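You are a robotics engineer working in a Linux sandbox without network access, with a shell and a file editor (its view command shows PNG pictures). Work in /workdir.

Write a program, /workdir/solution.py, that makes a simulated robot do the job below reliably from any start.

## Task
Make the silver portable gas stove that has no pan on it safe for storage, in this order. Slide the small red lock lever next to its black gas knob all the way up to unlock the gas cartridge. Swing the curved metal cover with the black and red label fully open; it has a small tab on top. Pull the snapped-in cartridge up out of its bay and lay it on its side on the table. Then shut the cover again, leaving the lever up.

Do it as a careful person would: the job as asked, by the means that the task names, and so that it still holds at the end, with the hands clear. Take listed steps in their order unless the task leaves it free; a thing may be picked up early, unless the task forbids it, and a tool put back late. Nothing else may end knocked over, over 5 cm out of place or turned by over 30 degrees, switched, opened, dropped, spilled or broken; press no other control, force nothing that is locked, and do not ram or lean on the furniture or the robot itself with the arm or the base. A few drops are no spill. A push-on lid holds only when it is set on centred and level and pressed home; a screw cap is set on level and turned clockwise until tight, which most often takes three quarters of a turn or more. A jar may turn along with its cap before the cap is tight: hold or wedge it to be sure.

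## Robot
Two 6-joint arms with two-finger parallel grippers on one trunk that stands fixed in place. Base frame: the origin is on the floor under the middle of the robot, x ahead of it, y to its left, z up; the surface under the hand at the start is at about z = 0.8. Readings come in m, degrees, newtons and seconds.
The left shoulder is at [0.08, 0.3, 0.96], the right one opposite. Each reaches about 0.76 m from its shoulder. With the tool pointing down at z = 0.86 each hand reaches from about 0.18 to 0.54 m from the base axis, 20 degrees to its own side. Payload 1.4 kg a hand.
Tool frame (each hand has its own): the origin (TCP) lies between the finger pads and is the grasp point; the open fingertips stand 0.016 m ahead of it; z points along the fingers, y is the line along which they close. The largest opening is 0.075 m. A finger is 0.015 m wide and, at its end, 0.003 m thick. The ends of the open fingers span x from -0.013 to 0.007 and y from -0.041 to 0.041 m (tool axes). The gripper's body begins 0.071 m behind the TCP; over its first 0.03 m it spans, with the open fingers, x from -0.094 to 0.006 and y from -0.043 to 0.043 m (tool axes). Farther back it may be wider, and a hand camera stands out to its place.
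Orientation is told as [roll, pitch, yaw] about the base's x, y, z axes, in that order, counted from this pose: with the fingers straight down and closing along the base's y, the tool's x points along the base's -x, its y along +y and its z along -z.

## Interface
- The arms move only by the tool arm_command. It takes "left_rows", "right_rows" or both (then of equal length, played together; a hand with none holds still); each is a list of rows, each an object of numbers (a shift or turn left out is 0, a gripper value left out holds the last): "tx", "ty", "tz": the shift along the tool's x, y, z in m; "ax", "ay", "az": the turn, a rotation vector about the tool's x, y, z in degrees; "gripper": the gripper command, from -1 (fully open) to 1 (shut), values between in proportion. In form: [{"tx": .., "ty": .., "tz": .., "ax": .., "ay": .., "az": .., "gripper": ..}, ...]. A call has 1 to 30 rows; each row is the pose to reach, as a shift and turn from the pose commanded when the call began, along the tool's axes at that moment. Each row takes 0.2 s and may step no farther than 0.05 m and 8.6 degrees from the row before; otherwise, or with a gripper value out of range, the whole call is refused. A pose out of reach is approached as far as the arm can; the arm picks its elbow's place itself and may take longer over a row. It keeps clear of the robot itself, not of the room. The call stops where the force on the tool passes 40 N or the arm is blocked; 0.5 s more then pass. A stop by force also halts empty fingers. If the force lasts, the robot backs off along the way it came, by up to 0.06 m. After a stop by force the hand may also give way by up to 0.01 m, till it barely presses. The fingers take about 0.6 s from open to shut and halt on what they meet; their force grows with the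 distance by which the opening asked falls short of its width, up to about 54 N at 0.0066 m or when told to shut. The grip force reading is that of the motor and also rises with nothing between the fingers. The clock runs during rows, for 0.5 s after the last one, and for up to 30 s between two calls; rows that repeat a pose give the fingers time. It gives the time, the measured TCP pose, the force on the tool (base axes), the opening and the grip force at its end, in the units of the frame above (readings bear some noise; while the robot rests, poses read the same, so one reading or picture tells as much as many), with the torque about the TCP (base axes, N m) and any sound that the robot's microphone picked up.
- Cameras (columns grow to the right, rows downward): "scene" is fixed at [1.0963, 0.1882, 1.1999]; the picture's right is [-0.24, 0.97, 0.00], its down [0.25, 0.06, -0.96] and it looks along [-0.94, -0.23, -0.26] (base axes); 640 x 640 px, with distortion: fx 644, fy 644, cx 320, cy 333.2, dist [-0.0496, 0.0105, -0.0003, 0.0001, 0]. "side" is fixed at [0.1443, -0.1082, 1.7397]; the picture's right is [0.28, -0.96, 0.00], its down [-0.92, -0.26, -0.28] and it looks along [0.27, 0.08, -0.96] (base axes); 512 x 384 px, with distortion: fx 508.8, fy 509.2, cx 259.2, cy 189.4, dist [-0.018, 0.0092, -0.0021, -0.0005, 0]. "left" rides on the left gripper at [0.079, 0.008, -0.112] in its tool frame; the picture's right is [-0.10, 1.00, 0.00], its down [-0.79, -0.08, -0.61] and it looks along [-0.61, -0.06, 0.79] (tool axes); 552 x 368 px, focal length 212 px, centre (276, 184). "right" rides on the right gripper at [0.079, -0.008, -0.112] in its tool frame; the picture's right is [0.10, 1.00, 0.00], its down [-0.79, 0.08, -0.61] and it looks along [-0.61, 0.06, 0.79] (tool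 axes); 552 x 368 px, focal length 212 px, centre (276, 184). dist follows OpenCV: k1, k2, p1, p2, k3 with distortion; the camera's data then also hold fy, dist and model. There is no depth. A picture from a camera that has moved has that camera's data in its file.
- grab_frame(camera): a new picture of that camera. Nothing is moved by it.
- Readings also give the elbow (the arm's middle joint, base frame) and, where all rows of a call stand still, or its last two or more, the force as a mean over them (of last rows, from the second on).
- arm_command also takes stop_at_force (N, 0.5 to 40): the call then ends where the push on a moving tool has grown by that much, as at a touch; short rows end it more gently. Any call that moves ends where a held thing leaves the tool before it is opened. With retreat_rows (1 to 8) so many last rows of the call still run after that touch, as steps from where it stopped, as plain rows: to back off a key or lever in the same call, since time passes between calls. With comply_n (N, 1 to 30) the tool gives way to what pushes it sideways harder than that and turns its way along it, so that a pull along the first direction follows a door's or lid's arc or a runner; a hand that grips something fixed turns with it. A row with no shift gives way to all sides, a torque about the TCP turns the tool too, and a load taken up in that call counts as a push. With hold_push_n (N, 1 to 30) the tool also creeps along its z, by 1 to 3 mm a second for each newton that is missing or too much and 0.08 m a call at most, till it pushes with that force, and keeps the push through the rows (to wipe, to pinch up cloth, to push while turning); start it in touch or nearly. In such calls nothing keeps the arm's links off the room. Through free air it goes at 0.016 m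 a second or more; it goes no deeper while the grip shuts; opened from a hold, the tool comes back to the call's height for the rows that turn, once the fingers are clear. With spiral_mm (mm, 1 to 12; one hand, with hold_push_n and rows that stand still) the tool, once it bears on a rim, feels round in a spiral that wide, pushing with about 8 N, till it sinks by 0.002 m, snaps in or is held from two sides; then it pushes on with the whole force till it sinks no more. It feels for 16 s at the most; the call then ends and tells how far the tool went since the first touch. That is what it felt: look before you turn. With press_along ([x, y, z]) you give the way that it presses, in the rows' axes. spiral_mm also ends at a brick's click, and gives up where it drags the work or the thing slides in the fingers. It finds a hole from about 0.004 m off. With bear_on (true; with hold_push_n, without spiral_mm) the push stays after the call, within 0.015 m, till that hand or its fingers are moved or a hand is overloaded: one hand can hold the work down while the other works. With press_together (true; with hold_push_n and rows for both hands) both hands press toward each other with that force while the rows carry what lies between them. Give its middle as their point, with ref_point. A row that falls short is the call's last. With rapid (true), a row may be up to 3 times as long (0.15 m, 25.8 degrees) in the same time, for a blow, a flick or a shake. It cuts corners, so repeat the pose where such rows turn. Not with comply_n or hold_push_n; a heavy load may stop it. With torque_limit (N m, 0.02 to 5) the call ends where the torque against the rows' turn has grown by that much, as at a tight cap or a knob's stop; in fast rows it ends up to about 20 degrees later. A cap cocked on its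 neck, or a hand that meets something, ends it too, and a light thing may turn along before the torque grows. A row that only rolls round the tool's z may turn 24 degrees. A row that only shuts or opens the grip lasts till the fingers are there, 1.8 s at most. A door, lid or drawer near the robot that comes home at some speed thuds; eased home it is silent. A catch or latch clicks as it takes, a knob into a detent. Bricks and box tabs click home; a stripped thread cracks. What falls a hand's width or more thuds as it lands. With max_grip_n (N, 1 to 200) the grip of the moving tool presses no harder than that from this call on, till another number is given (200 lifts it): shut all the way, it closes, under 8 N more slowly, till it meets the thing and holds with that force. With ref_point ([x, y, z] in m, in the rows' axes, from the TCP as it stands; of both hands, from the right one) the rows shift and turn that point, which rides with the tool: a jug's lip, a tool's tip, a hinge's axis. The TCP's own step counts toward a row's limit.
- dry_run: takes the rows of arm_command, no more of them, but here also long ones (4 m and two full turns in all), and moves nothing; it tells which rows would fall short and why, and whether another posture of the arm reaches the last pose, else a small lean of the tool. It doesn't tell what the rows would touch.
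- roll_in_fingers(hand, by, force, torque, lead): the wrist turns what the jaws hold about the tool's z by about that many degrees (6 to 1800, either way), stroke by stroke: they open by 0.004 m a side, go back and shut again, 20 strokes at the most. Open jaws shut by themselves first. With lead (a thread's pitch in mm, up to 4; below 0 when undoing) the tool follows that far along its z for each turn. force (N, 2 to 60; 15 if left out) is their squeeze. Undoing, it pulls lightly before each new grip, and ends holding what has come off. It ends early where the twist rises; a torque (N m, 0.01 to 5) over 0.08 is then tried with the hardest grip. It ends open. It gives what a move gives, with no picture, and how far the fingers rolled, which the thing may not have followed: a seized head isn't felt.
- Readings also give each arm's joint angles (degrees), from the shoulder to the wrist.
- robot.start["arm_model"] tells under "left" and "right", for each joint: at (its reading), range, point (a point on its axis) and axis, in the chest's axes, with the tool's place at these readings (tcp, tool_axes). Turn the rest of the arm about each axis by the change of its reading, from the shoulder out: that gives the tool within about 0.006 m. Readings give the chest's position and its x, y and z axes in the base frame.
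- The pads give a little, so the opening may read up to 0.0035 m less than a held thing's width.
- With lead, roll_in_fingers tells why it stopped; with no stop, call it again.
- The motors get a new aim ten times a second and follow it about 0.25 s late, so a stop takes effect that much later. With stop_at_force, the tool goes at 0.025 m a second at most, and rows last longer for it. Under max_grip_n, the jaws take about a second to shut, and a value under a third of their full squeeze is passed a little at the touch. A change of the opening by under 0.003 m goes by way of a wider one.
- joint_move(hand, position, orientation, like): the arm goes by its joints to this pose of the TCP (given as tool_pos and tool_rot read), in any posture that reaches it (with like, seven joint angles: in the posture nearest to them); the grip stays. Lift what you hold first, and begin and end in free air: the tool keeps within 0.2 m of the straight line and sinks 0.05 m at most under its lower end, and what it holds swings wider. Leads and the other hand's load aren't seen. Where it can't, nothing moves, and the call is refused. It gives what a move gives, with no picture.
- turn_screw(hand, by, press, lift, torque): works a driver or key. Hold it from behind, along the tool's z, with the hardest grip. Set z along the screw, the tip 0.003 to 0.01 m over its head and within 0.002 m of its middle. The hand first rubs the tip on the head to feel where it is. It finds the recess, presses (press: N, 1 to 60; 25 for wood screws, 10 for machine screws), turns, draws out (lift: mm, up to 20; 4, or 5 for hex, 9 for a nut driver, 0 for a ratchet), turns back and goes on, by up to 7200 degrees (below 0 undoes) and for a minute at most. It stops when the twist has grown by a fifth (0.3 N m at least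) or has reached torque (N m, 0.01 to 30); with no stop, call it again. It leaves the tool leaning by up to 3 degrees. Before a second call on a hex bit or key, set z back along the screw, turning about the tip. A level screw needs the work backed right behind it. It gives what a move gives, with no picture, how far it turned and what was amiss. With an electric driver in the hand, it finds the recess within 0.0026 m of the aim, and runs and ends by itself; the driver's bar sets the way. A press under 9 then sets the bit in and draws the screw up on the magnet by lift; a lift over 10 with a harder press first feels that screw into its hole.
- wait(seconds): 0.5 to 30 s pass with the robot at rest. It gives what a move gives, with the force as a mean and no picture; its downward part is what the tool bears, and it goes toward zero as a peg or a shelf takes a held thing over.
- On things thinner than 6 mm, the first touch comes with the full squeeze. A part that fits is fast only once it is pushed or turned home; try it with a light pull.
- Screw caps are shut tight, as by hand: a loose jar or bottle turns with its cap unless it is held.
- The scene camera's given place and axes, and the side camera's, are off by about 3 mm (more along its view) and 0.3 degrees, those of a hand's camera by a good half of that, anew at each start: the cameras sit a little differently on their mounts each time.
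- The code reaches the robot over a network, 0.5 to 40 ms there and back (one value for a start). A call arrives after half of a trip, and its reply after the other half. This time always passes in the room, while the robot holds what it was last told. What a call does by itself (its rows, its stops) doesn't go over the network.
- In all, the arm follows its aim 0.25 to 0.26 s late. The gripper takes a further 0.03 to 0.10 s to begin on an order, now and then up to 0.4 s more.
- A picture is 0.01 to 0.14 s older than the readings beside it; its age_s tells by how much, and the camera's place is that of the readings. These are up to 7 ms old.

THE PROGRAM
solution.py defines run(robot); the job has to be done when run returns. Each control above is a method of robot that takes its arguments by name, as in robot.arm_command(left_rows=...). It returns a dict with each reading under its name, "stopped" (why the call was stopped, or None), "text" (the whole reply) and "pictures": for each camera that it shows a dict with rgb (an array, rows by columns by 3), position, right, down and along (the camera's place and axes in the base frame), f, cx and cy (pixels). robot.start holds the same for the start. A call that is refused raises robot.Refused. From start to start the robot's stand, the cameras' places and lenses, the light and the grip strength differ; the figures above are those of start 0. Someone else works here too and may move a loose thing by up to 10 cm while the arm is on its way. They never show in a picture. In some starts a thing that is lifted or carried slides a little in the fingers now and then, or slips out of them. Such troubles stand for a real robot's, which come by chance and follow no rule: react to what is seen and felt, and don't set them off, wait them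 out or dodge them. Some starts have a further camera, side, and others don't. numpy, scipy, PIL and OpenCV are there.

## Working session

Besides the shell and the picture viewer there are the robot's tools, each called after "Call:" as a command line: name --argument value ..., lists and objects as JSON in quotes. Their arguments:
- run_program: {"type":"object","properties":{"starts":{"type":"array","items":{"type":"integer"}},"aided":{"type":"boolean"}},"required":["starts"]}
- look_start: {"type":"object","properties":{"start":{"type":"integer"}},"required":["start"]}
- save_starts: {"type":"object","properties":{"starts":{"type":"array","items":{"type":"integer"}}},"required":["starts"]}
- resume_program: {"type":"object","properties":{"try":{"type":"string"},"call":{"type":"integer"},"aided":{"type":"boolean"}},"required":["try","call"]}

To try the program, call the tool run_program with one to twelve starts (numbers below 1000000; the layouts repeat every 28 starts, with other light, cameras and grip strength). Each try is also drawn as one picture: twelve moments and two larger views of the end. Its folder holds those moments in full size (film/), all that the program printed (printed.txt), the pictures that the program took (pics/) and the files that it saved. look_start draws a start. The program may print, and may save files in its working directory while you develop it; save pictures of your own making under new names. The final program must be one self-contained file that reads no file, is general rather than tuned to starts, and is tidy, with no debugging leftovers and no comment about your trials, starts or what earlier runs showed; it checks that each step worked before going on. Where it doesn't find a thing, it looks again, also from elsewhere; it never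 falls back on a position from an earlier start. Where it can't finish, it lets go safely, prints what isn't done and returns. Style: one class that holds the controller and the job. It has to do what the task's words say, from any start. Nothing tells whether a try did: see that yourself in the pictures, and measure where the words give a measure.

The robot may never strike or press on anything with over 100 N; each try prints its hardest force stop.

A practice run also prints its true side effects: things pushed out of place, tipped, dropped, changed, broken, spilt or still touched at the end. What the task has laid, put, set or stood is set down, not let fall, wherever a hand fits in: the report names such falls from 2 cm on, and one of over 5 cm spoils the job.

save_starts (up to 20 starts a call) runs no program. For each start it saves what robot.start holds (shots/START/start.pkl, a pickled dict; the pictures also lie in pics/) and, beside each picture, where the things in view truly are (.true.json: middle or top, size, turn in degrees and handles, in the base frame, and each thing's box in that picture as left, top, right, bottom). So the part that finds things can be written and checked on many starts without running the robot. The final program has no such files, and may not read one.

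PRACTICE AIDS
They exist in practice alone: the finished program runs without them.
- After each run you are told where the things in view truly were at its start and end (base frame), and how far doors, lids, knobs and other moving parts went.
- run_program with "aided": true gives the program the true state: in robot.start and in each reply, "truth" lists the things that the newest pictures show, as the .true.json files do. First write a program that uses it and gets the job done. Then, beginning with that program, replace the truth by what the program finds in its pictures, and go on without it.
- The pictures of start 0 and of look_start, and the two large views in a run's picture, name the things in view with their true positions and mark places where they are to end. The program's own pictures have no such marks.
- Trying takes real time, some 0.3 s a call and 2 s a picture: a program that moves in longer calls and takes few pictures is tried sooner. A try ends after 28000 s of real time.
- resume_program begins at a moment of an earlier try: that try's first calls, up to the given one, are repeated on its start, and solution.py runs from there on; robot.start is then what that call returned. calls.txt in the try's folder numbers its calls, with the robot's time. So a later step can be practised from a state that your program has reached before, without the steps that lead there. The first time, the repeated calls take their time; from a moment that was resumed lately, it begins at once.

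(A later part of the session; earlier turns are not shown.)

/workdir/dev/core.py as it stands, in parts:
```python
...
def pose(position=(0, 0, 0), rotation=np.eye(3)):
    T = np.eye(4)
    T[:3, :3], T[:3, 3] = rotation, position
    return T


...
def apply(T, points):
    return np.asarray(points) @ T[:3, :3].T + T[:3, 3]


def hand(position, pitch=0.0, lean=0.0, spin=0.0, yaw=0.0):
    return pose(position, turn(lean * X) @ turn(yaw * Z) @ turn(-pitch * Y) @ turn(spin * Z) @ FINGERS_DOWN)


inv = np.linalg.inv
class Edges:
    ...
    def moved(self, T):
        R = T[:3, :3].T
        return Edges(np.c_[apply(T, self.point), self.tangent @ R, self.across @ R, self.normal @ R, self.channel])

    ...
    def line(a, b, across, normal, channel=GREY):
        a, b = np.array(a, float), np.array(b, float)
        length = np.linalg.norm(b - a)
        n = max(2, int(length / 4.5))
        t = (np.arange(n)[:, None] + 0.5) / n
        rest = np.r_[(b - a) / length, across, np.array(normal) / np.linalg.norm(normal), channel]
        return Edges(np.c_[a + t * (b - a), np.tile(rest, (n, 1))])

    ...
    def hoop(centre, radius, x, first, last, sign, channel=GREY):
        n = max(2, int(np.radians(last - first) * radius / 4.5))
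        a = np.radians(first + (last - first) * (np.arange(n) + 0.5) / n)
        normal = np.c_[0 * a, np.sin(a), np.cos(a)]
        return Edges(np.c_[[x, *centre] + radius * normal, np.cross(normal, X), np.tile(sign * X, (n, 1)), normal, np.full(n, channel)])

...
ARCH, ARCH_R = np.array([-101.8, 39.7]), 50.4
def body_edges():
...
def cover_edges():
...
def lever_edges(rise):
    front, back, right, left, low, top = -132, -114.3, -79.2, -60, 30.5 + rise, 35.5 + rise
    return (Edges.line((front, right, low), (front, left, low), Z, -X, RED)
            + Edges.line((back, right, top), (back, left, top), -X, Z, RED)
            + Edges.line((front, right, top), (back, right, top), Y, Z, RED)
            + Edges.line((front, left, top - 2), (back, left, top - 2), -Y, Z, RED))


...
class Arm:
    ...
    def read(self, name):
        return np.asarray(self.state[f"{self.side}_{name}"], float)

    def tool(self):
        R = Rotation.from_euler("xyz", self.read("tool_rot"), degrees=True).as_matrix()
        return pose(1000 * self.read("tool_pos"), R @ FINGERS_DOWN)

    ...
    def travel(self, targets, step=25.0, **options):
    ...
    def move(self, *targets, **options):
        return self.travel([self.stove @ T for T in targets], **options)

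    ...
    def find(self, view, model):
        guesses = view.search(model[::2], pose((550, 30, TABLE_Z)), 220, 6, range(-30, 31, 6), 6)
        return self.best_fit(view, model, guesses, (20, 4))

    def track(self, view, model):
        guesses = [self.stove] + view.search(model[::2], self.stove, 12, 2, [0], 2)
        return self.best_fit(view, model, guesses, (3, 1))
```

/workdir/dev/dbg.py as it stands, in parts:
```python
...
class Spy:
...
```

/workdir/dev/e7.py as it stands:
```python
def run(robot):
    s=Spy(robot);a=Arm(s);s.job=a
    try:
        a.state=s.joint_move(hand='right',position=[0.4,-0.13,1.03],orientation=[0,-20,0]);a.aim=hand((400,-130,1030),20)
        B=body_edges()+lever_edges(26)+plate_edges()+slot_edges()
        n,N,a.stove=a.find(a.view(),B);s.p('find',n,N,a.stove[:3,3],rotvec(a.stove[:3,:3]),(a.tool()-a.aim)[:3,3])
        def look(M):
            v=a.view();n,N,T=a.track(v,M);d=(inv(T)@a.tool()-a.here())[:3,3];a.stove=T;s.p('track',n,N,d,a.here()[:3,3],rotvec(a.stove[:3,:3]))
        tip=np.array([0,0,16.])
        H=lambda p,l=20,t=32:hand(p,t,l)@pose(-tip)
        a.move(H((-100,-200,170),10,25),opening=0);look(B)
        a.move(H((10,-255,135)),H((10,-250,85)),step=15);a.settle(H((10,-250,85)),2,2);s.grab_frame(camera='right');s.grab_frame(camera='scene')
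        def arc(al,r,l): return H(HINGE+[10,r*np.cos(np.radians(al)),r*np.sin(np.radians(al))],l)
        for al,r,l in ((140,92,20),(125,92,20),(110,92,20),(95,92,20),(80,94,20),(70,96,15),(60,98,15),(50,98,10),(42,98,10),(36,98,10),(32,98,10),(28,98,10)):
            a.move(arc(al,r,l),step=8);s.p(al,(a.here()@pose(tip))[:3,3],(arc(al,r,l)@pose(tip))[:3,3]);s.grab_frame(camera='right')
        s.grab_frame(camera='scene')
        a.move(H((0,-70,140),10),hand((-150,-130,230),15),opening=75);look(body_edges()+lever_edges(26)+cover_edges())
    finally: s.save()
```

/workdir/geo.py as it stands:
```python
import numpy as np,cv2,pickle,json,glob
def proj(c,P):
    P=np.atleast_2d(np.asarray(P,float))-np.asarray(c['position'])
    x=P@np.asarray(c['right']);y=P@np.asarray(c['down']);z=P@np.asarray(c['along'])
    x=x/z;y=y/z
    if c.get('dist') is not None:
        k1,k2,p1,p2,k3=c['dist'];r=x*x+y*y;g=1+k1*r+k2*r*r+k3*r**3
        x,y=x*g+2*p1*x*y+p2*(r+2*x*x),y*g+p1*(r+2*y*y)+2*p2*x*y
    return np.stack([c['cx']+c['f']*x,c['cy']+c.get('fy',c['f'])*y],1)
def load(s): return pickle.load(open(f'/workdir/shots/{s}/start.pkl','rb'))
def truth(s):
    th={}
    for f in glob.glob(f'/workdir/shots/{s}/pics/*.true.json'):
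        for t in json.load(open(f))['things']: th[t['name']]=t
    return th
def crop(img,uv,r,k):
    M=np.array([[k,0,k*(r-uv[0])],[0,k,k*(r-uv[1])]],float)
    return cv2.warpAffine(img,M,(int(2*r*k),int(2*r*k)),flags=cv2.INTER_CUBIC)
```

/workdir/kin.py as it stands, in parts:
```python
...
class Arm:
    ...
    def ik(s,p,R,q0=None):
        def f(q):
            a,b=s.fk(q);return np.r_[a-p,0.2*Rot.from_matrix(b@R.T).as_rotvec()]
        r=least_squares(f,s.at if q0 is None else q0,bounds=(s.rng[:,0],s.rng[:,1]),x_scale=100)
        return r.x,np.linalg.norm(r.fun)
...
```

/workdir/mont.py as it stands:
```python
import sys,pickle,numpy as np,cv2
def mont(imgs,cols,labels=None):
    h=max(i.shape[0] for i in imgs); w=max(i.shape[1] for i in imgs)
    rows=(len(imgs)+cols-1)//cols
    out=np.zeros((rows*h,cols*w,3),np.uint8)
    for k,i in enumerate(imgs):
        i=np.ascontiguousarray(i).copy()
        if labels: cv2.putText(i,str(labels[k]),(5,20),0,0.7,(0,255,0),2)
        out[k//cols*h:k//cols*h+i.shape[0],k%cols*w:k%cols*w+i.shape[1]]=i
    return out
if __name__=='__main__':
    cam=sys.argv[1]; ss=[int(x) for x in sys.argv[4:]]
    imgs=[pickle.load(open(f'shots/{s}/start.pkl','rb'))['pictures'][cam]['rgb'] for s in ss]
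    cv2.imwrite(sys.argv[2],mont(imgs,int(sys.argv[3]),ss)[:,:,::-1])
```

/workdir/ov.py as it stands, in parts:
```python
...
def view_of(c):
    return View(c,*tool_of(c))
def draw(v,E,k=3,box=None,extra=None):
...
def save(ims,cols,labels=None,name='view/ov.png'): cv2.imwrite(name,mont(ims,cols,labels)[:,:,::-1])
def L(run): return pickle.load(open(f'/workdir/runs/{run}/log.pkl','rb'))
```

View /workdir/view/log.png

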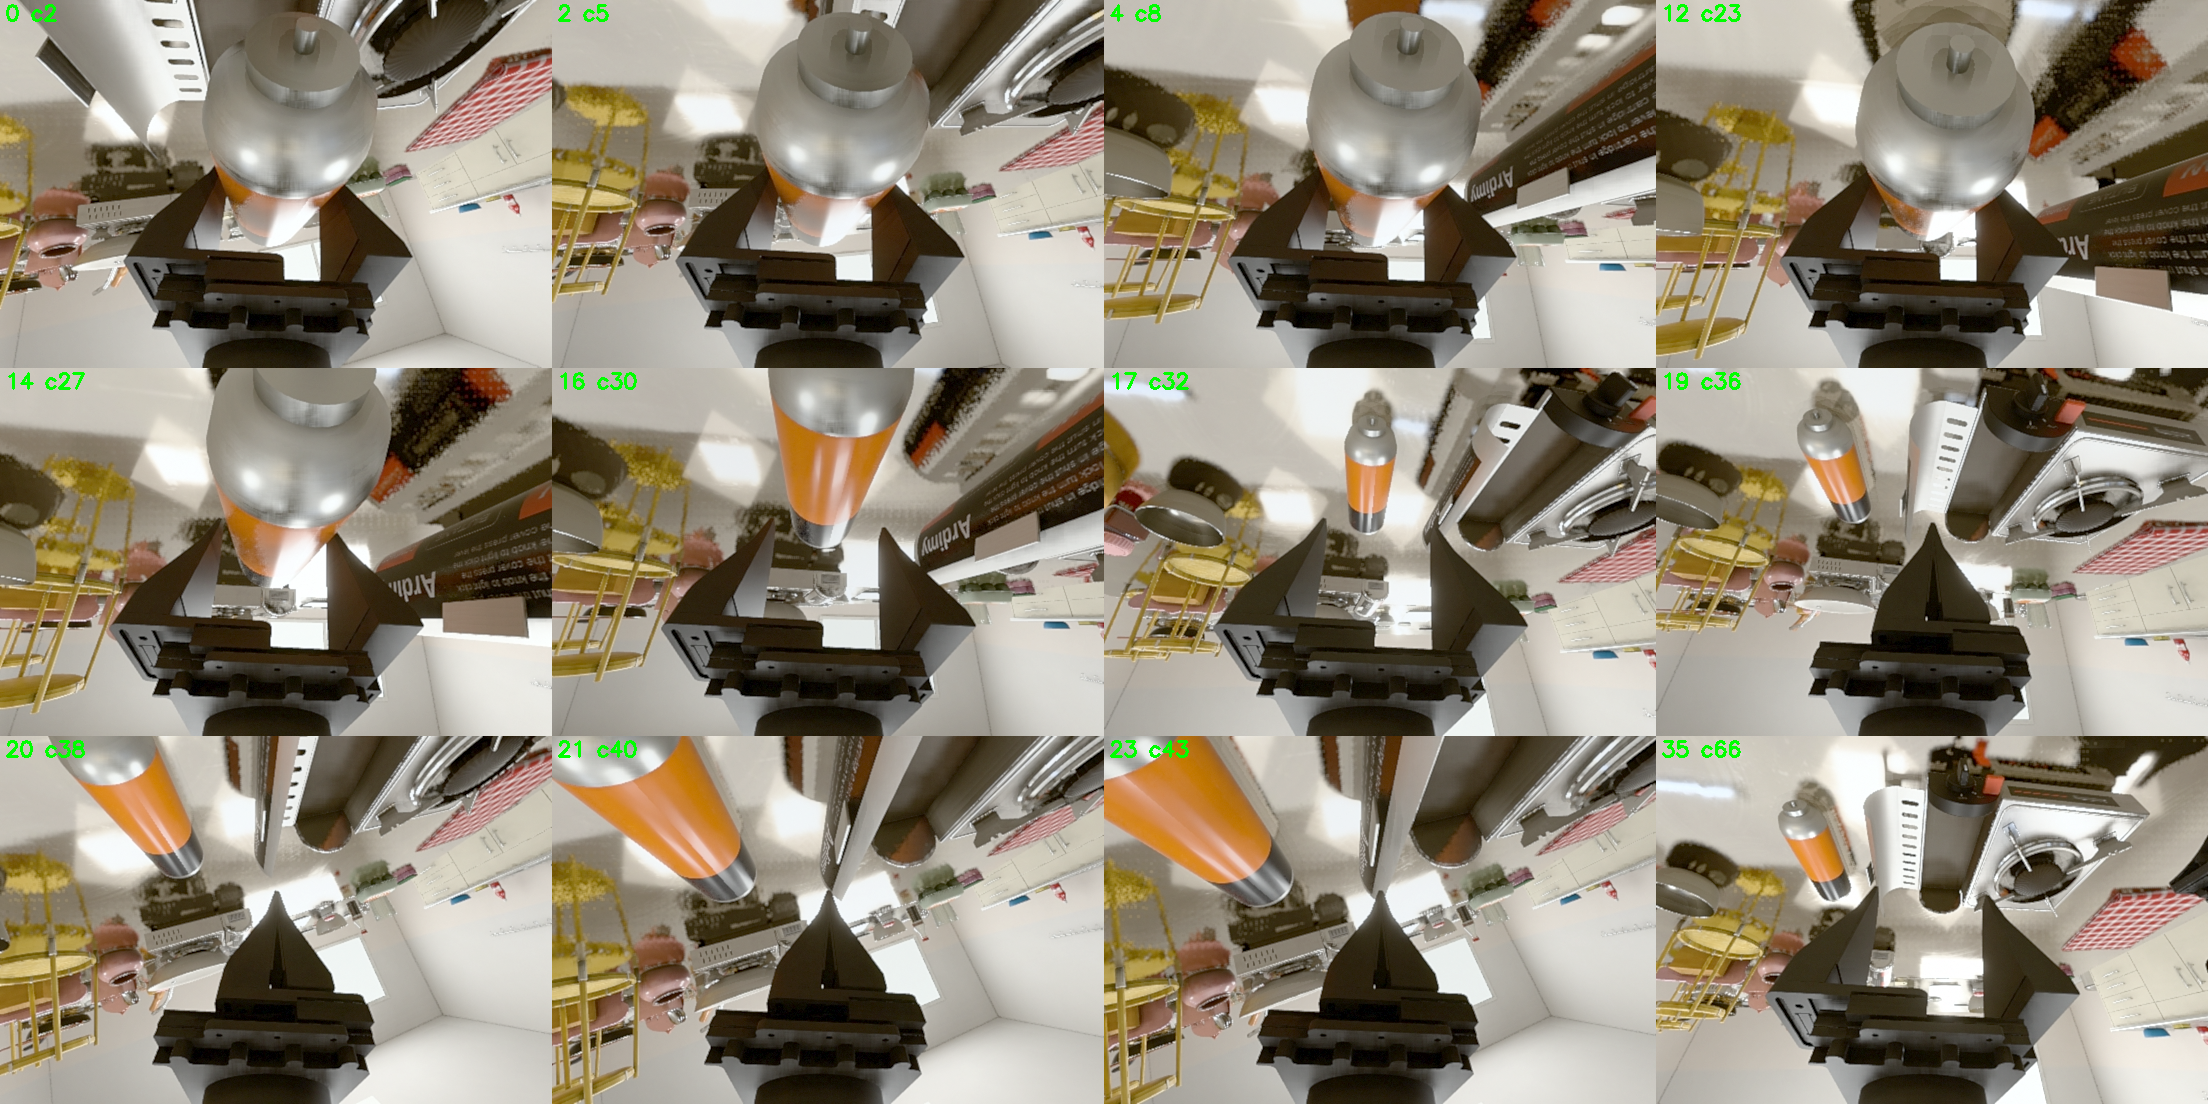

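```bash
cd /workdir && cat > t.py <<'EOF'
from ov import *
l=L('006_start16');ims=[]
for i in (1,2,4,19):
    c=l[i];v=view_of(c)
    M=body_edges()+lever_edges(26 if i>10 else 0)+cover_edges()
    a=Arm.__new__(Arm);a.stove=c['stove'];n,N,T=a.track(v,M)
    ex=np.vstack([Edges.hoop(ARCH,ARCH_R,-113,-90,90,1).point,Edges.line((-113,-152,17),(-113,-152,40),Y,X).point,Edges.line((-113,-152,17),(-113,-55,17),Y,X).point,Edges.line((-135,-106,30),(-135,-106,64),Y,X).point])
    ims.append(draw(v,M.moved(T),2,(70,0,500,260),apply(T,ex)))
save(ims,2)
EOF
python3 t.py
```

```text
(no output)
```

View /workdir/view/ov.png

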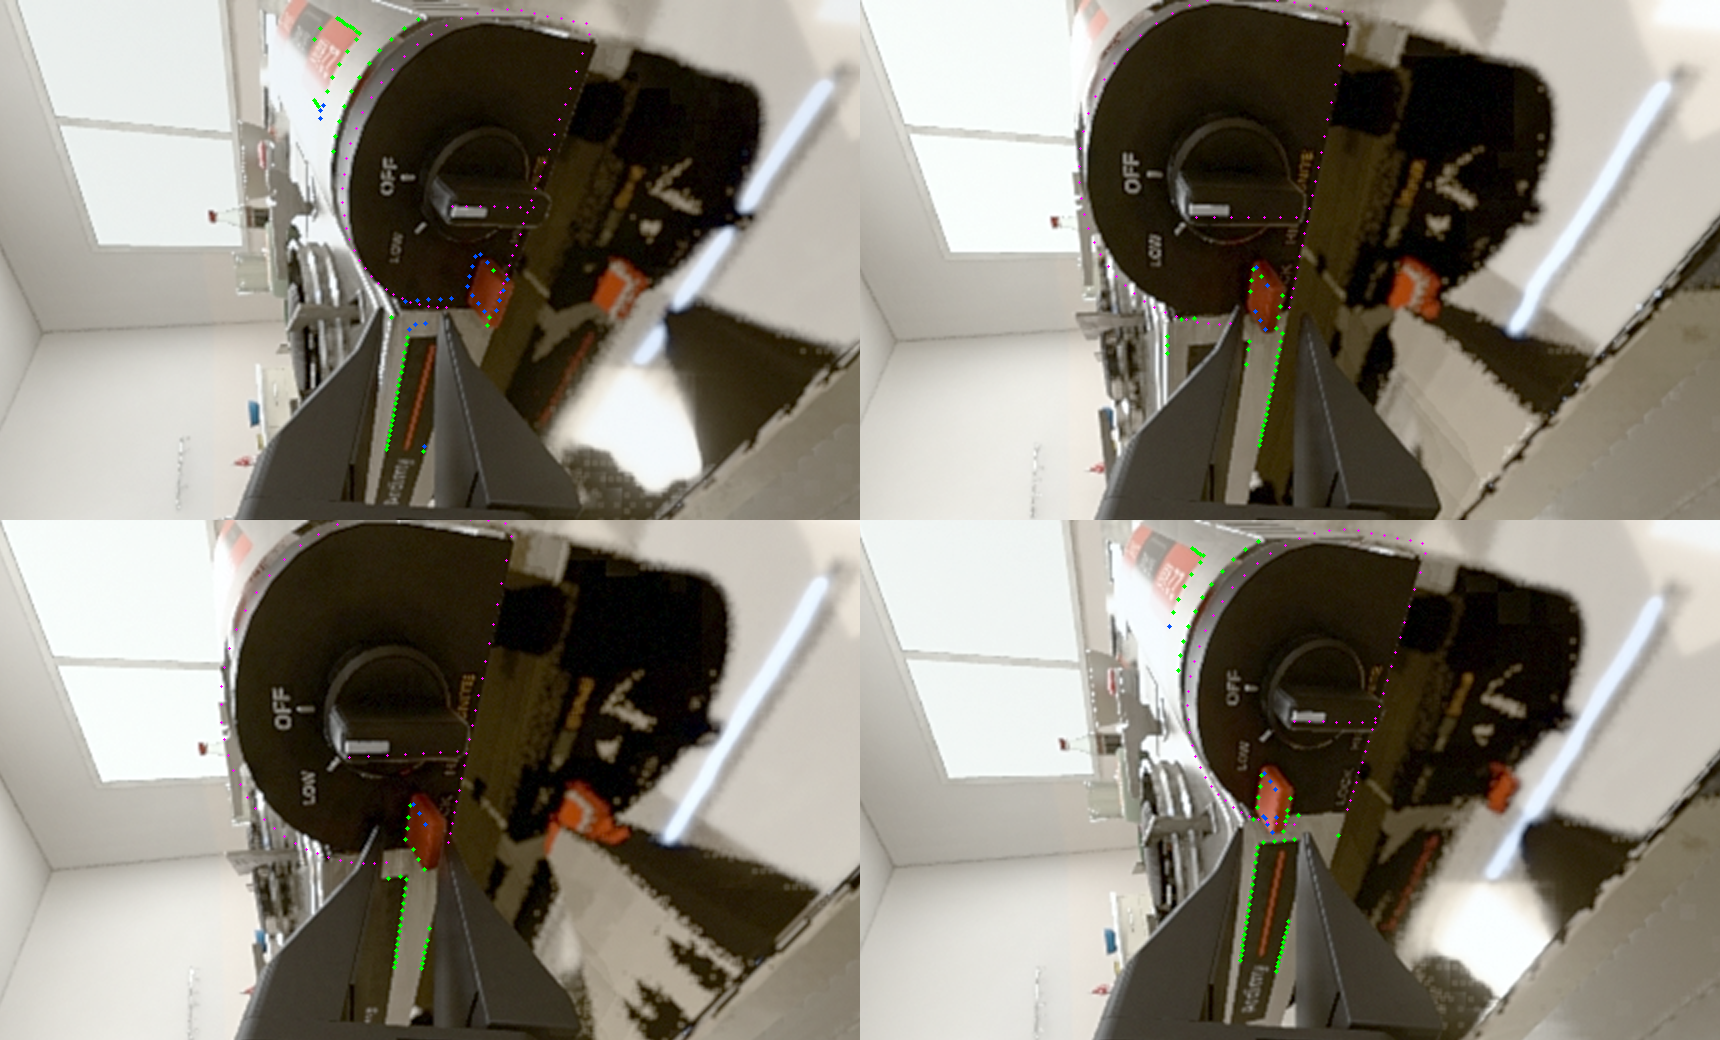

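```bash
cd /workdir && cat > t.py <<'EOF'
from ov import *
import kin,geo
A=kin.Arm(geo.load(0),'right');A.rng[2,0]=42
def ok(T): return A.ik(T[:3,3]/1000,T[:3,:3])[1]<1e-3
def minp(f,S):
    for p in range(0,75,2):
        if ok(pose((*S,800))@f(p)): return p
for S in((500,2),(500,52),(550,52),(600,52),(650,52),(600,140),(700,52)):
    print(S,'grasp',[minp(lambda p:hand((x,-101,52),p,l),S) for x,l in((10,20),(10,28),(-10,20))],'z115',minp(lambda p:hand((10,-101,115),p,20),S),'z160 back',minp(lambda p:hand((-25,-130,160),p,20),S),
      'tab',minp(lambda p:hand((5,-48,80),p,-15)@pose((0,-37.5,-16)),S),'tab hi',minp(lambda p:hand((-5,-48,115),p,-15)@pose((0,-37.5,-16)),S),'close',minp(lambda p:hand((5,-70,95),p,15)@pose((0,0,-16)),S),'over',minp(lambda p:hand((-150,-130,220),p),S))
EOF
python3 t.py
```

```text
(500, 2) grasp [0, 0, 0] z115 6 z160 back 2 tab 20 tab hi 22 close 8 over 2
(500, 52) grasp [4, 2, 0] z115 10 z160 back 4 tab 28 tab hi 30 close 12 over 6
(550, 52) grasp [16, 12, 12] z115 22 z160 back 16 tab 38 tab hi 38 close 24 over 10
(600, 52) grasp [28, 24, 24] z115 32 z160 back 26 tab 46 tab hi 46 close 34 over 20
(650, 52) grasp [40, 38, 36] z115 44 z160 back 38 tab 56 tab hi 56 close 46 over 30
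(600, 140) grasp [38, 34, 34] z115 44 z160 back 36 tab 60 tab hi 62 close 46 over 32
(700, 52) grasp [54, 52, 48] z115 58 z160 back 50 tab 66 tab hi 66 close 58 over 38
```

```bash
cd /workdir && mkdir -p src && cat > src/a_geometry.py <<'EOF'
"""Make the gas stove without a pan safe for storage, with the right arm and its hand camera.

Lengths are in millimetres and angles in degrees. The stove frame has its origin on the table under
the middle of the stove, x from its front to its back, y to the left and z up. The arm's readings
stray from the truth with its posture, so the stove's outline is fitted anew in the hand camera
close to every action. After each step the robot looks the stove over and picks the next step from
what it sees.
"""
from types import SimpleNamespace

import cv2
import numpy as np
from numpy.linalg import inv, norm
from scipy.ndimage import map_coordinates
from scipy.optimize import least_squares
from scipy.spatial.transform import Rotation

X, Y, Z = np.eye(3)
TABLE_Z = 800.0
FINGERS_DOWN = np.diag([-1.0, 1.0, -1.0])
WIDE = 75.0
FINGERTIP = 16.0

LEVER = np.array([-135.0, -69.0, 34.0])
LEVER_TRAVEL = 26.0
HINGE = np.array([0.0, -150.0, 28.0])
SHUT, OPEN = 0.0, 105.0
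BAY = np.array([0.0, -101.0, 52.0])
CARTRIDGE_RADIUS = 33.0
BAND_HALF = 44.3


# ---------------------------------------------------------------- poses

def pose(position=(0, 0, 0), rotation=np.eye(3)):
    T = np.eye(4)
    T[:3, :3], T[:3, 3] = rotation, position
    return T


def turn(vector):
    return Rotation.from_rotvec(np.array(vector, float), degrees=True).as_matrix()


def rotvec(rotation):
    return Rotation.from_matrix(rotation).as_rotvec(degrees=True)


def about(point, vector, shift=(0, 0, 0)):
    """A turn about a point, followed by a shift."""
    R = turn(vector)
    return pose(point - R @ point + shift, R)


def apply(T, points):
    return np.asarray(points) @ T[:3, :3].T + T[:3, 3]


def hand(position, pitch, lean=0.0, spin=0.0, yaw=0.0):
    """A tool pose: fingers down, spun about themselves, pitched forward, then yawed and leant to the right."""
    return pose(position, turn(lean * X) @ turn(yaw * Z) @ turn(-pitch * Y) @ turn(spin * Z) @ FINGERS_DOWN)


def round_hinge(angle, radius, x):
    """A point on a circle about the cover's hinge; the angle counts up from the stove's side."""
    return HINGE + turn(angle * X) @ (x, radius, 0)


EOF
cat > src/b_edges.py <<'EOF'
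# ---------------------------------------------------------------- outlines

GREY, RED = 0, 1
EDGE = np.dtype([(name, float, 3) for name in ("point", "along", "across", "normal")] + [("channel", int)])
SPACING = 4.5


def edge(points, across, normal, channel=GREY):
    """Samples of an outline. `across` points to its brighter (or redder) side, `normal` out of the surface."""
    E = np.zeros(len(points), EDGE)
    E["point"], E["along"], E["across"], E["channel"] = points, np.gradient(points, axis=0), across, channel
    E["normal"] = normal / norm(normal, axis=-1, keepdims=True)
    return E


def join(*parts):
    return np.concatenate(parts)


def moved(E, T):
    E = E.copy()
    E["point"] = apply(T, E["point"])
    for name in ("along", "across", "normal"):
        E[name] = E[name] @ T[:3, :3].T
    return E


def spaced(length):
    count = max(2, int(length / SPACING))
    return (np.arange(count)[:, None] + 0.5) / count


def line(a, b, across, normal, channel=GREY):
    step = np.subtract(b, a)
    return edge(a + spaced(norm(step)) * step, across, normal, channel)


def rectangle(corner, u, v, normal, inward, channel=GREY):
    """A patch that is brighter (inward 1) or darker (inward -1) than what surrounds it."""
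    a, du, dv = np.array(corner), inward * u / norm(u), inward * v / norm(v)
    return join(line(a, a + u, dv, normal, channel), line(a + v, a + u + v, -dv, normal, channel),
                line(a, a + v, du, normal, channel), line(a + u, a + u + v, -du, normal, channel))


def radial(angle):
    """The direction across the x axis at this angle from straight up, counted toward the left."""
    return np.sin(np.radians(angle)) * Y + np.cos(np.radians(angle)) * Z


def fan(radius, first, last):
    return radial(first + (last - first) * spaced(np.radians(last - first) * radius))


def hoop(axis, radius, x, first, last, sign, channel=GREY):
    """An arc round a cylinder that lies along x."""
    out = fan(radius, first, last)
    return edge(axis + x * X + radius * out, sign * X, out, channel)


def stripe(axis, radius, first, last, angle, sign, channel=GREY):
    """A straight line on a cylinder that lies along x."""
    base = axis + radius * radial(angle)
    return line(base + first * X, base + last * X, sign * radial(angle + 90), radial(angle), channel)


EOF
cat > src/c_model.py <<'EOF'
P0=dict(fx=-112.3,sy0=-42.5,sy1=107.2,sz0=32.4,sz1=57.6,bz0=17.3,by=-55.4,bz1=67,ux=0.3,uy=44.3,uz=85.5,ur=37.4,
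 hx=-113.3,hy=-102.3,hz=42.5,hr=47.2,hs=-149.3,kx=-135,ky0=-107.8,ky1=-104.2,kz0=52.5,kz1=61.5,ty0=-107,ty1=-105,tz0=67.5,tz1=72.5,
 ay=-101.8,az=39.7,ar=50.4,cx=-95.2,lx0=-69.1,lx1=100,lx2=-18.2,lx3=49.5,la0=-44.3,la1=-12.2,la2=39.8,tx0=-14.6,tx1=26,tby0=-77,tby1=-58.3,tbz=86.2,
 s0=-74.8,sp=18.6,sw=3.2,sy=-147.9,iy=-147.9,iw=3.2,py=-55.4,
 vf=-132,vb=-114.3,vr=-79.2,vl=-60,v0=30.5,v1=35.5,gx=0,gh=44.3,gy=-101,gz=52,gr=33)
P=SimpleNamespace(**P0)
def body_edges():
    x=P.fx
    out=fan(37.4,0,360)[:,[2,1,0]]
    housing=fan(47,-88,60)
    return join(rectangle((x,P.sy0,P.sz0),(P.sy1-P.sy0)*Y,(P.sz1-P.sz0)*Z,-X,-1),
        line((x,-45,P.bz0),(x,135,P.bz0),Z,-X),line((x,P.by,38),(x,P.by,64),Y,-X),line((x,-50,P.bz1),(x,140,P.bz1),Z,-X),
        edge((P.ux,P.uy,P.uz)+P.ur*out,out,Z),
        edge((P.hx,P.hy,P.hz)+P.hr*housing,housing,-X),line((P.hx,P.hs,19),(P.hx,P.hs,42),-Y,-X),
        rectangle((P.kx,P.ky0,P.kz0),(P.ky1-P.ky0)*Y,(P.kz1-P.kz0)*Z,-X,1),
        rectangle((P.hx,P.ty0,P.tz0),(P.ty1-P.ty0)*Y,(P.tz1-P.tz0)*Z,-X,1))
def slots(y,w,normal,z0,z1):
    return [line((x+w*s,y,z0),(x+w*s,y,z1),s*X,normal) for x in P.s0+P.sp*np.arange(10) for s in(-1,1)]
def shut_cover_edges():
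    A,R=np.array([0,P.ay,P.az]),P.ar
    E=[hoop(A,R,P.cx,-62,55,1),hoop(A,R,P.lx0,P.la1,P.la2,-1),hoop(A,R,P.lx1,P.la1,P.la2,1),stripe(A,R,P.lx2,P.lx3,P.la0,-1),
       stripe(A,R,P.lx0,-20,P.la2,1),stripe(A,R,45,P.lx1,P.la2,1),rectangle((P.tx0,P.tby0,P.tbz),(P.tx1-P.tx0)*X,(P.tby1-P.tby0)*Y,Z,1)]
    for a,b in((P.lx0,P.lx2),(P.lx3,P.lx1)):
        E+=[hoop(A,R,a,P.la0,P.la1,1,RED),hoop(A,R,b,P.la0,P.la1,-1,RED),stripe(A,R,a,b,P.la1,-1,RED),stripe(A,R,a,b,P.la0,1,RED)]
    return join(*E,*slots(P.sy,P.sw,-Y,35,49))
def open_cover_edges():
    return join(moved(join(*slots(P.iy,P.iw,Y,40,52)),about(HINGE,OPEN*X)),line((-95,P.py,P.bz1),(100,P.py,P.bz1),Y,Z))
def lever_edges(rise):
    f,b,r,l,lo,t=P.vf,P.vb,P.vr,P.vl,P.v0+rise,P.v1+rise
    return join(line((f,r,lo),(f,l,lo),Z,-X,RED),line((b,r,t),(b,l,t),-X,Z,RED),line((f,r,t),(b,r,t),Y,Z,RED),line((f,l,t-2),(b,l,t-2),-Y,Z,RED))
def cartridge_edges(place,eye):
    _,y,z=apply(inv(place),eye);r=P.gr
    middle,half=np.degrees(np.arctan2(y,z)),np.degrees(np.arccos(r/max(np.hypot(y,z),40)))
    E=[]
    for s in(-1,1):
        flank=radial(middle+s*half)
        E+=[hoop(np.zeros(3),r,s*P.gh,middle-half,middle+half,-s,RED),line(r*flank-42*X,r*flank+42*X,-flank,radial(middle),RED)]
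    return moved(join(*E),place)


EOF
cat > src/d_vision.py <<'EOF'
# ---------------------------------------------------------------- fitting outlines to a picture

def make_view(picture, tool, opening):
    """A hand camera picture with its geometry, and a mask of what the gripper hides."""
    smooth = cv2.GaussianBlur(picture["rgb"].astype(np.float32), (0, 0), 0.6)
    channels = np.stack([smooth[..., 1] / 100, (smooth[..., 0] - smooth[..., 1]) / 60])
    view = SimpleNamespace(
        eye=1000 * np.asarray(picture["position"], float), tcp=tool[:3, 3],
        axes=np.array([picture[name] for name in ("right", "down", "along")], float),
        focal=picture["f"], centre=np.array([picture["cx"], picture["cy"]]), size=np.array(smooth.shape[1::-1]),
        channels=channels, blurred=np.stack([cv2.GaussianBlur(c, (0, 0), 1.5) for c in channels]),
        hidden=np.zeros(smooth.shape[:2], np.uint8))
    solids = [[(x, side * (opening / 2 + y), z) for x0, x1, y1, z in ((-9, 9, 5, 18), (-60, 14, 30, -56), (-60, 14, 30, -64))
               for x in (x0, x1) for y in (-1.5, y1)] for side in (-1, 1)]
    solids.append([(x, y, z) for x in (-94, 8) for y in (-50, 50) for z in (-50, -100)])
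    for solid in solids:
        cv2.fillConvexPoly(view.hidden, cv2.convexHull(project(view, apply(tool, solid)).astype(np.int32)), 1)
    return view


def project(view, points):
    p = (points - view.eye) @ view.axes.T
    return view.centre + view.focal * p[..., :2] / np.maximum(p[..., 2:], 1.0)


def pixel(view, q):
    q = np.clip(q + 0.5, 0, view.size - 1).astype(int)
    return q[..., 1], q[..., 0]


def in_sight(view, q):
    return ((q > 4) & (q < view.size - 5)).all(-1) & (view.hidden[pixel(view, q)] == 0)


def facing(view, E):
    sight = view.eye - E["point"]
    return (sight * E["normal"]).sum(1) > 0.2 * norm(sight, axis=1)


def visible(view, E):
    return facing(view, E) & in_sight(view, project(view, E["point"]))


def image_normals(view, E):
    """The samples in the picture, and there the unit normals toward their brighter side."""
    q = project(view, E["point"])
    n = (project(view, E["point"] + 0.02 * E["along"]) - q)[:, ::-1] * [-1, 1]
    side = np.sign(((project(view, E["point"] + 0.1 * E["across"]) - q) * n).sum(1, keepdims=True))
    return q, side * n / (norm(n, axis=1, keepdims=True) + 1e-12)


def match(view, E, reach):
    """Per sample: the best edge in the picture within reach, its normal, its offset in pixels and its strength."""
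    q, n = image_normals(view, E)
    s = np.arange(-reach - 1, reach + 1.01, 0.5)
    p = q[:, None] + s[:, None] * n[:, None]
    values = map_coordinates(view.channels, [E["channel"][:, None] + 0 * s, p[..., 1], p[..., 0]], order=1, mode="nearest")
    slope = values[:, 2:] - values[:, :-2]
    before, here, after, s = slope[:, :-2], slope[:, 1:-1], slope[:, 2:], s[2:-2]
    peaks = np.where((here > before) & (here >= after), here, 0)
    best = np.arange(len(q)), (np.minimum(peaks, 0.25) * np.exp(-0.8 * (s / reach) ** 2)).argmax(1)
    bend = np.minimum(before[best] - 2 * here[best] + after[best], -1e-9)
    offset = s[best[1]] + 0.25 * np.clip((before[best] - after[best]) / bend, -1, 1)
    return q + offset[:, None] * n, n, offset, peaks[best]


def support(view, E):
    """How many of the visible samples lie on an edge of the picture, and which share of them that is."""
    E = E[visible(view, E)]
    if len(E) == 0:
        return 0, 0.0
    _, _, offset, strength = match(view, E, 3)
    hits = (np.abs(offset) < 1.2) & (strength > 0.04)
    return int(hits.sum()), float(hits.mean())


def refine(view, model, guess, pivot, spread):
    """The pose near the guess at which the model fits best; `spread` is the guess's doubt in mm and degrees."""
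    def placed(v):
        return about(pivot, v[3:], v[:3]) @ guess

    v, stiffness = np.zeros(6), np.repeat(spread, 3) ** -2.0
    for reach in (8, 6, 4, 3, 2, 2):
        seen = model[visible(view, moved(model, placed(v)))]
        if len(seen) < 10:
            break
        target, n, _, strength = match(view, moved(seen, placed(v)), reach)
        for _ in range(3):
            error, *others = (((project(view, apply(placed(v + d), seen["point"])) - target) * n).sum(1)
                              for d in np.vstack([np.zeros(6), 1e-3 * np.eye(6)]))
            J = (np.array(others) - error) / 1e-3
            weight = (strength > 0.04) / (1 + (4 * error / reach) ** 2) / (0.5 * reach) ** 2
            v = v - np.linalg.solve(J * weight @ J.T + np.diag(stiffness), J @ (weight * error) + stiffness * v)
    return placed(v)


def contrast(view, E, shifts):
    """How well the outline stands out at each of the shifts."""
    E = E[facing(view, E)]
    q, n = project(view, E["point"][:, None] + shifts), 2.5 * image_normals(view, E)[1][:, None]
    bright, dark = (view.blurred[(E["channel"][:, None], *pixel(view, q + side * n))] for side in (1, -1))
    return (np.tanh(3 * (bright - dark)) * in_sight(view, q)).sum(0)


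def search(view, model, guess, extent, step, yaws, keep):
    """The most promising poses on a level grid round the guess."""
    grid = np.arange(-extent, extent + 1, step)
    shifts = np.stack(np.meshgrid(grid, grid, [0.0]), -1).reshape(-1, 3) @ guess[:3, :3].T
    found = []
    for yaw in yaws:
        T = guess @ pose(rotation=turn(yaw * Z))
        score = contrast(view, moved(model[::2], T), shifts).reshape(len(grid), -1).astype(np.float32)
        found += [(score.flat[k], pose(shifts[k]) @ T) for k in np.flatnonzero(score >= cv2.dilate(score, np.ones((5, 5))))]
    return [T for _, T in sorted(found, key=lambda f: -f[0])[:keep]]


def best_fit(view, model, guesses, spread):
    """Refines each guess; gives the best pose with its count and share of supported samples."""
    fits = [refine(view, model, T, view.tcp, spread) for T in guesses]
    return max(((T, *support(view, moved(model, T))) for T in fits), key=lambda f: f[1])


def track(view, model, guess):
    """Fits a model that should lie within a finger's width of the guess."""
    guesses = [T for lift in (0, -7, 7) for T in search(view, model, pose(lift * Z) @ guess, 16, 2, [0], 1)]
    return best_fit(view, model, [guess] + guesses, (4, 1.2))


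EOF
cat > ov.py <<'EOF'
import sys,pickle,numpy as np,cv2
for f in('a_geometry','b_edges','c_model','d_vision'): exec(open(f'/workdir/src/{f}.py').read())
from mont import mont
np.set_printoptions(precision=1,suppress=True,linewidth=200)
def tool_of(c):
    r=c['read'];h=c['cam']
    R=Rotation.from_euler('xyz',r[h+'_tool_rot'],degrees=True).as_matrix()
    return pose(1000*np.array(r[h+'_tool_pos']),R@FINGERS_DOWN),1000*r[h+'_grip_width']
def view_of(c):
    v=make_view(c,*tool_of(c));v.rgb=c['rgb'];return v
def draw(v,E,k=3,box=None,extra=None):
    im=(255*(v.rgb/255.)**0.65).astype(np.uint8)
    im=cv2.resize(im,None,fx=k,fy=k,interpolation=cv2.INTER_CUBIC)
    E=E[visible(v,E)]
    if len(E):
        q=project(v,E['point']);_,_,off,st=match(v,E,3)
        for p,o,s in zip(q,off,st):
            cv2.circle(im,tuple(((p+0.5)*k).astype(int)),2 if k>1.5 else 1,(0,255,0) if abs(o)<1.2 and s>0.04 else (0,80,255),-1)
    if extra is not None:
        for p in project(v,extra): cv2.circle(im,tuple(((p+0.5)*k).astype(int)),1,(255,0,255),-1)
    if box: im=im[int(box[1]*k):int(box[3]*k),int(box[0]*k):int(box[2]*k)]
    return im
def save(ims,cols,labels=None,name='view/ov.png'): cv2.imwrite(name,mont(ims,cols,labels)[:,:,::-1])
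def L(run): return pickle.load(open(f'/workdir/runs/{run}/log.pkl','rb'))
def true_model(c,v,T):
    t=c['truth'];lid=t['cartridge lid']['now'];M=[body_edges(),lever_edges(26-1000*t['lock lever']['now'])]
    if lid<0.5: M.append(shut_cover_edges())
    if lid>104:
        M.append(open_cover_edges())
        g=np.array(t['gas cartridge']['centre'])-t['spare gas stove']['centre']
        if abs(g[1]+0.101)<0.003 and g[2]<0.004: M.append(cartridge_edges(pose((P.gx,P.gy,P.gz)),apply(inv(T),v.eye)))
    return join(*M)
EOF
cat > t.py <<'EOF'
from ov import *
import time
l=L('006_start16');ims=[];print({k:v for k,v in l[1].items() if k in('f','cx','cy','dist','fy','age_s')})
for i in (1,2,4,19):
    c=l[i];v=view_of(c);M=true_model(c,v,c['stove']);t0=time.time()
    T,n,sh=track(v,M,c['stove']);print(n,sh,(inv(T)@tool_of(c)[0])[:3,3],rotvec(T[:3,:3]),time.time()-t0)
    ims.append(draw(v,moved(M,T),2,(70,0,500,260)))
save(ims,2)
EOF
python3 t.py
```

```text
{'f': 212.5, 'cx': 276.0, 'cy': 184.0, 'age_s': 0.049}
92 0.736 [-147.4  -64.5   72.8] [ 4.8 -2.8 -1.8] 0.0528714656829834
56 0.6666666666666666 [-150.6  -66.9   39.4] [ 4.3 -1.5 -1.8] 0.046640872955322266
45 0.6 [-136.9  -64.7   41.3] [ 4.5 -1.  -1.6] 0.04358482360839844
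95 0.625 [-169.4  -68.3   76.9] [ 3.4 -2.5 -2.8] 0.05296516418457031
```

View /workdir/view/ov.png

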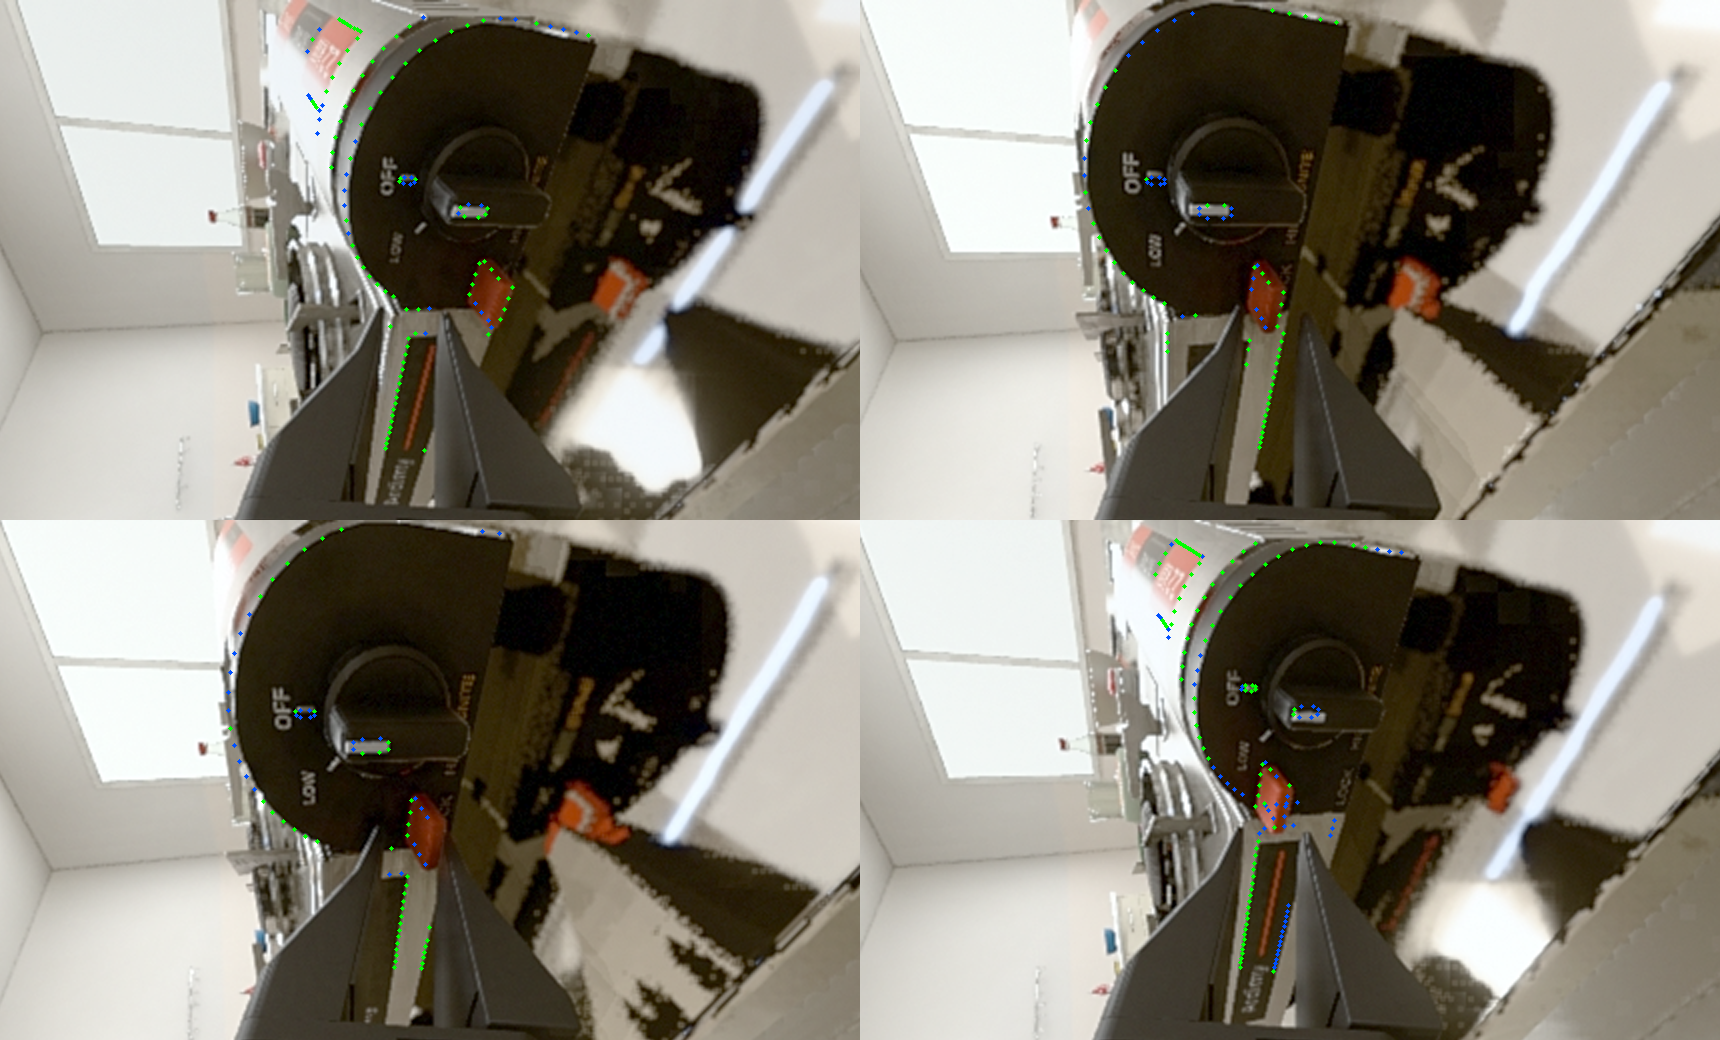

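```bash
cd /workdir && cat > dev/e8.py <<'EOF'
def run(robot):
    s=Spy(robot);a=Arm(s);s.job=a
    try:
        M=body_edges()+cover_edges()+lever_edges(0)
        a.travel([hand((380,-300,1030),15),hand((400,-90,1030),17)])
        n,N,a.stove=a.find(a.view(),M);s.p('find',n,N,a.stove[:3,3],rotvec(a.stove[:3,:3]))
        def look():
            n,N,T=a.track(a.view(),M);d=(inv(T)@a.tool()-a.here())[:3,3];a.stove=T;s.p('track',n,N,d,a.here()[:3,3],rotvec(a.stove[:3,:3]))
        for p,t,l in (((-150,-130,215),20,0),((-140,-230,170),25,15),((-110,-100,135),35,0),((-60,-100,150),30,10),((-20,-80,140),42,-15),((-130,-30,130),45,-10),((-150,-120,110),55,0)):
            a.move(hand(p,t,l));look()
        a.move(hand((-175,-70,130),45,0,60),opening=20);look()
        for p,t,w in (((-180,-70,85),70,5),((-175,-70,55),70,5),((-162,-69,42),70,5),((-175,-20,45),70,5),((-175,-30,70),60,20)):
            a.move(hand(p,t,0,90,w));a.view()
        a.move(hand((-175,-70,130),45,0,60))
    finally: s.save()
EOF
cat dev/core.py dev/dbg.py dev/e8.py > solution.py
```

```text
(no output)
```

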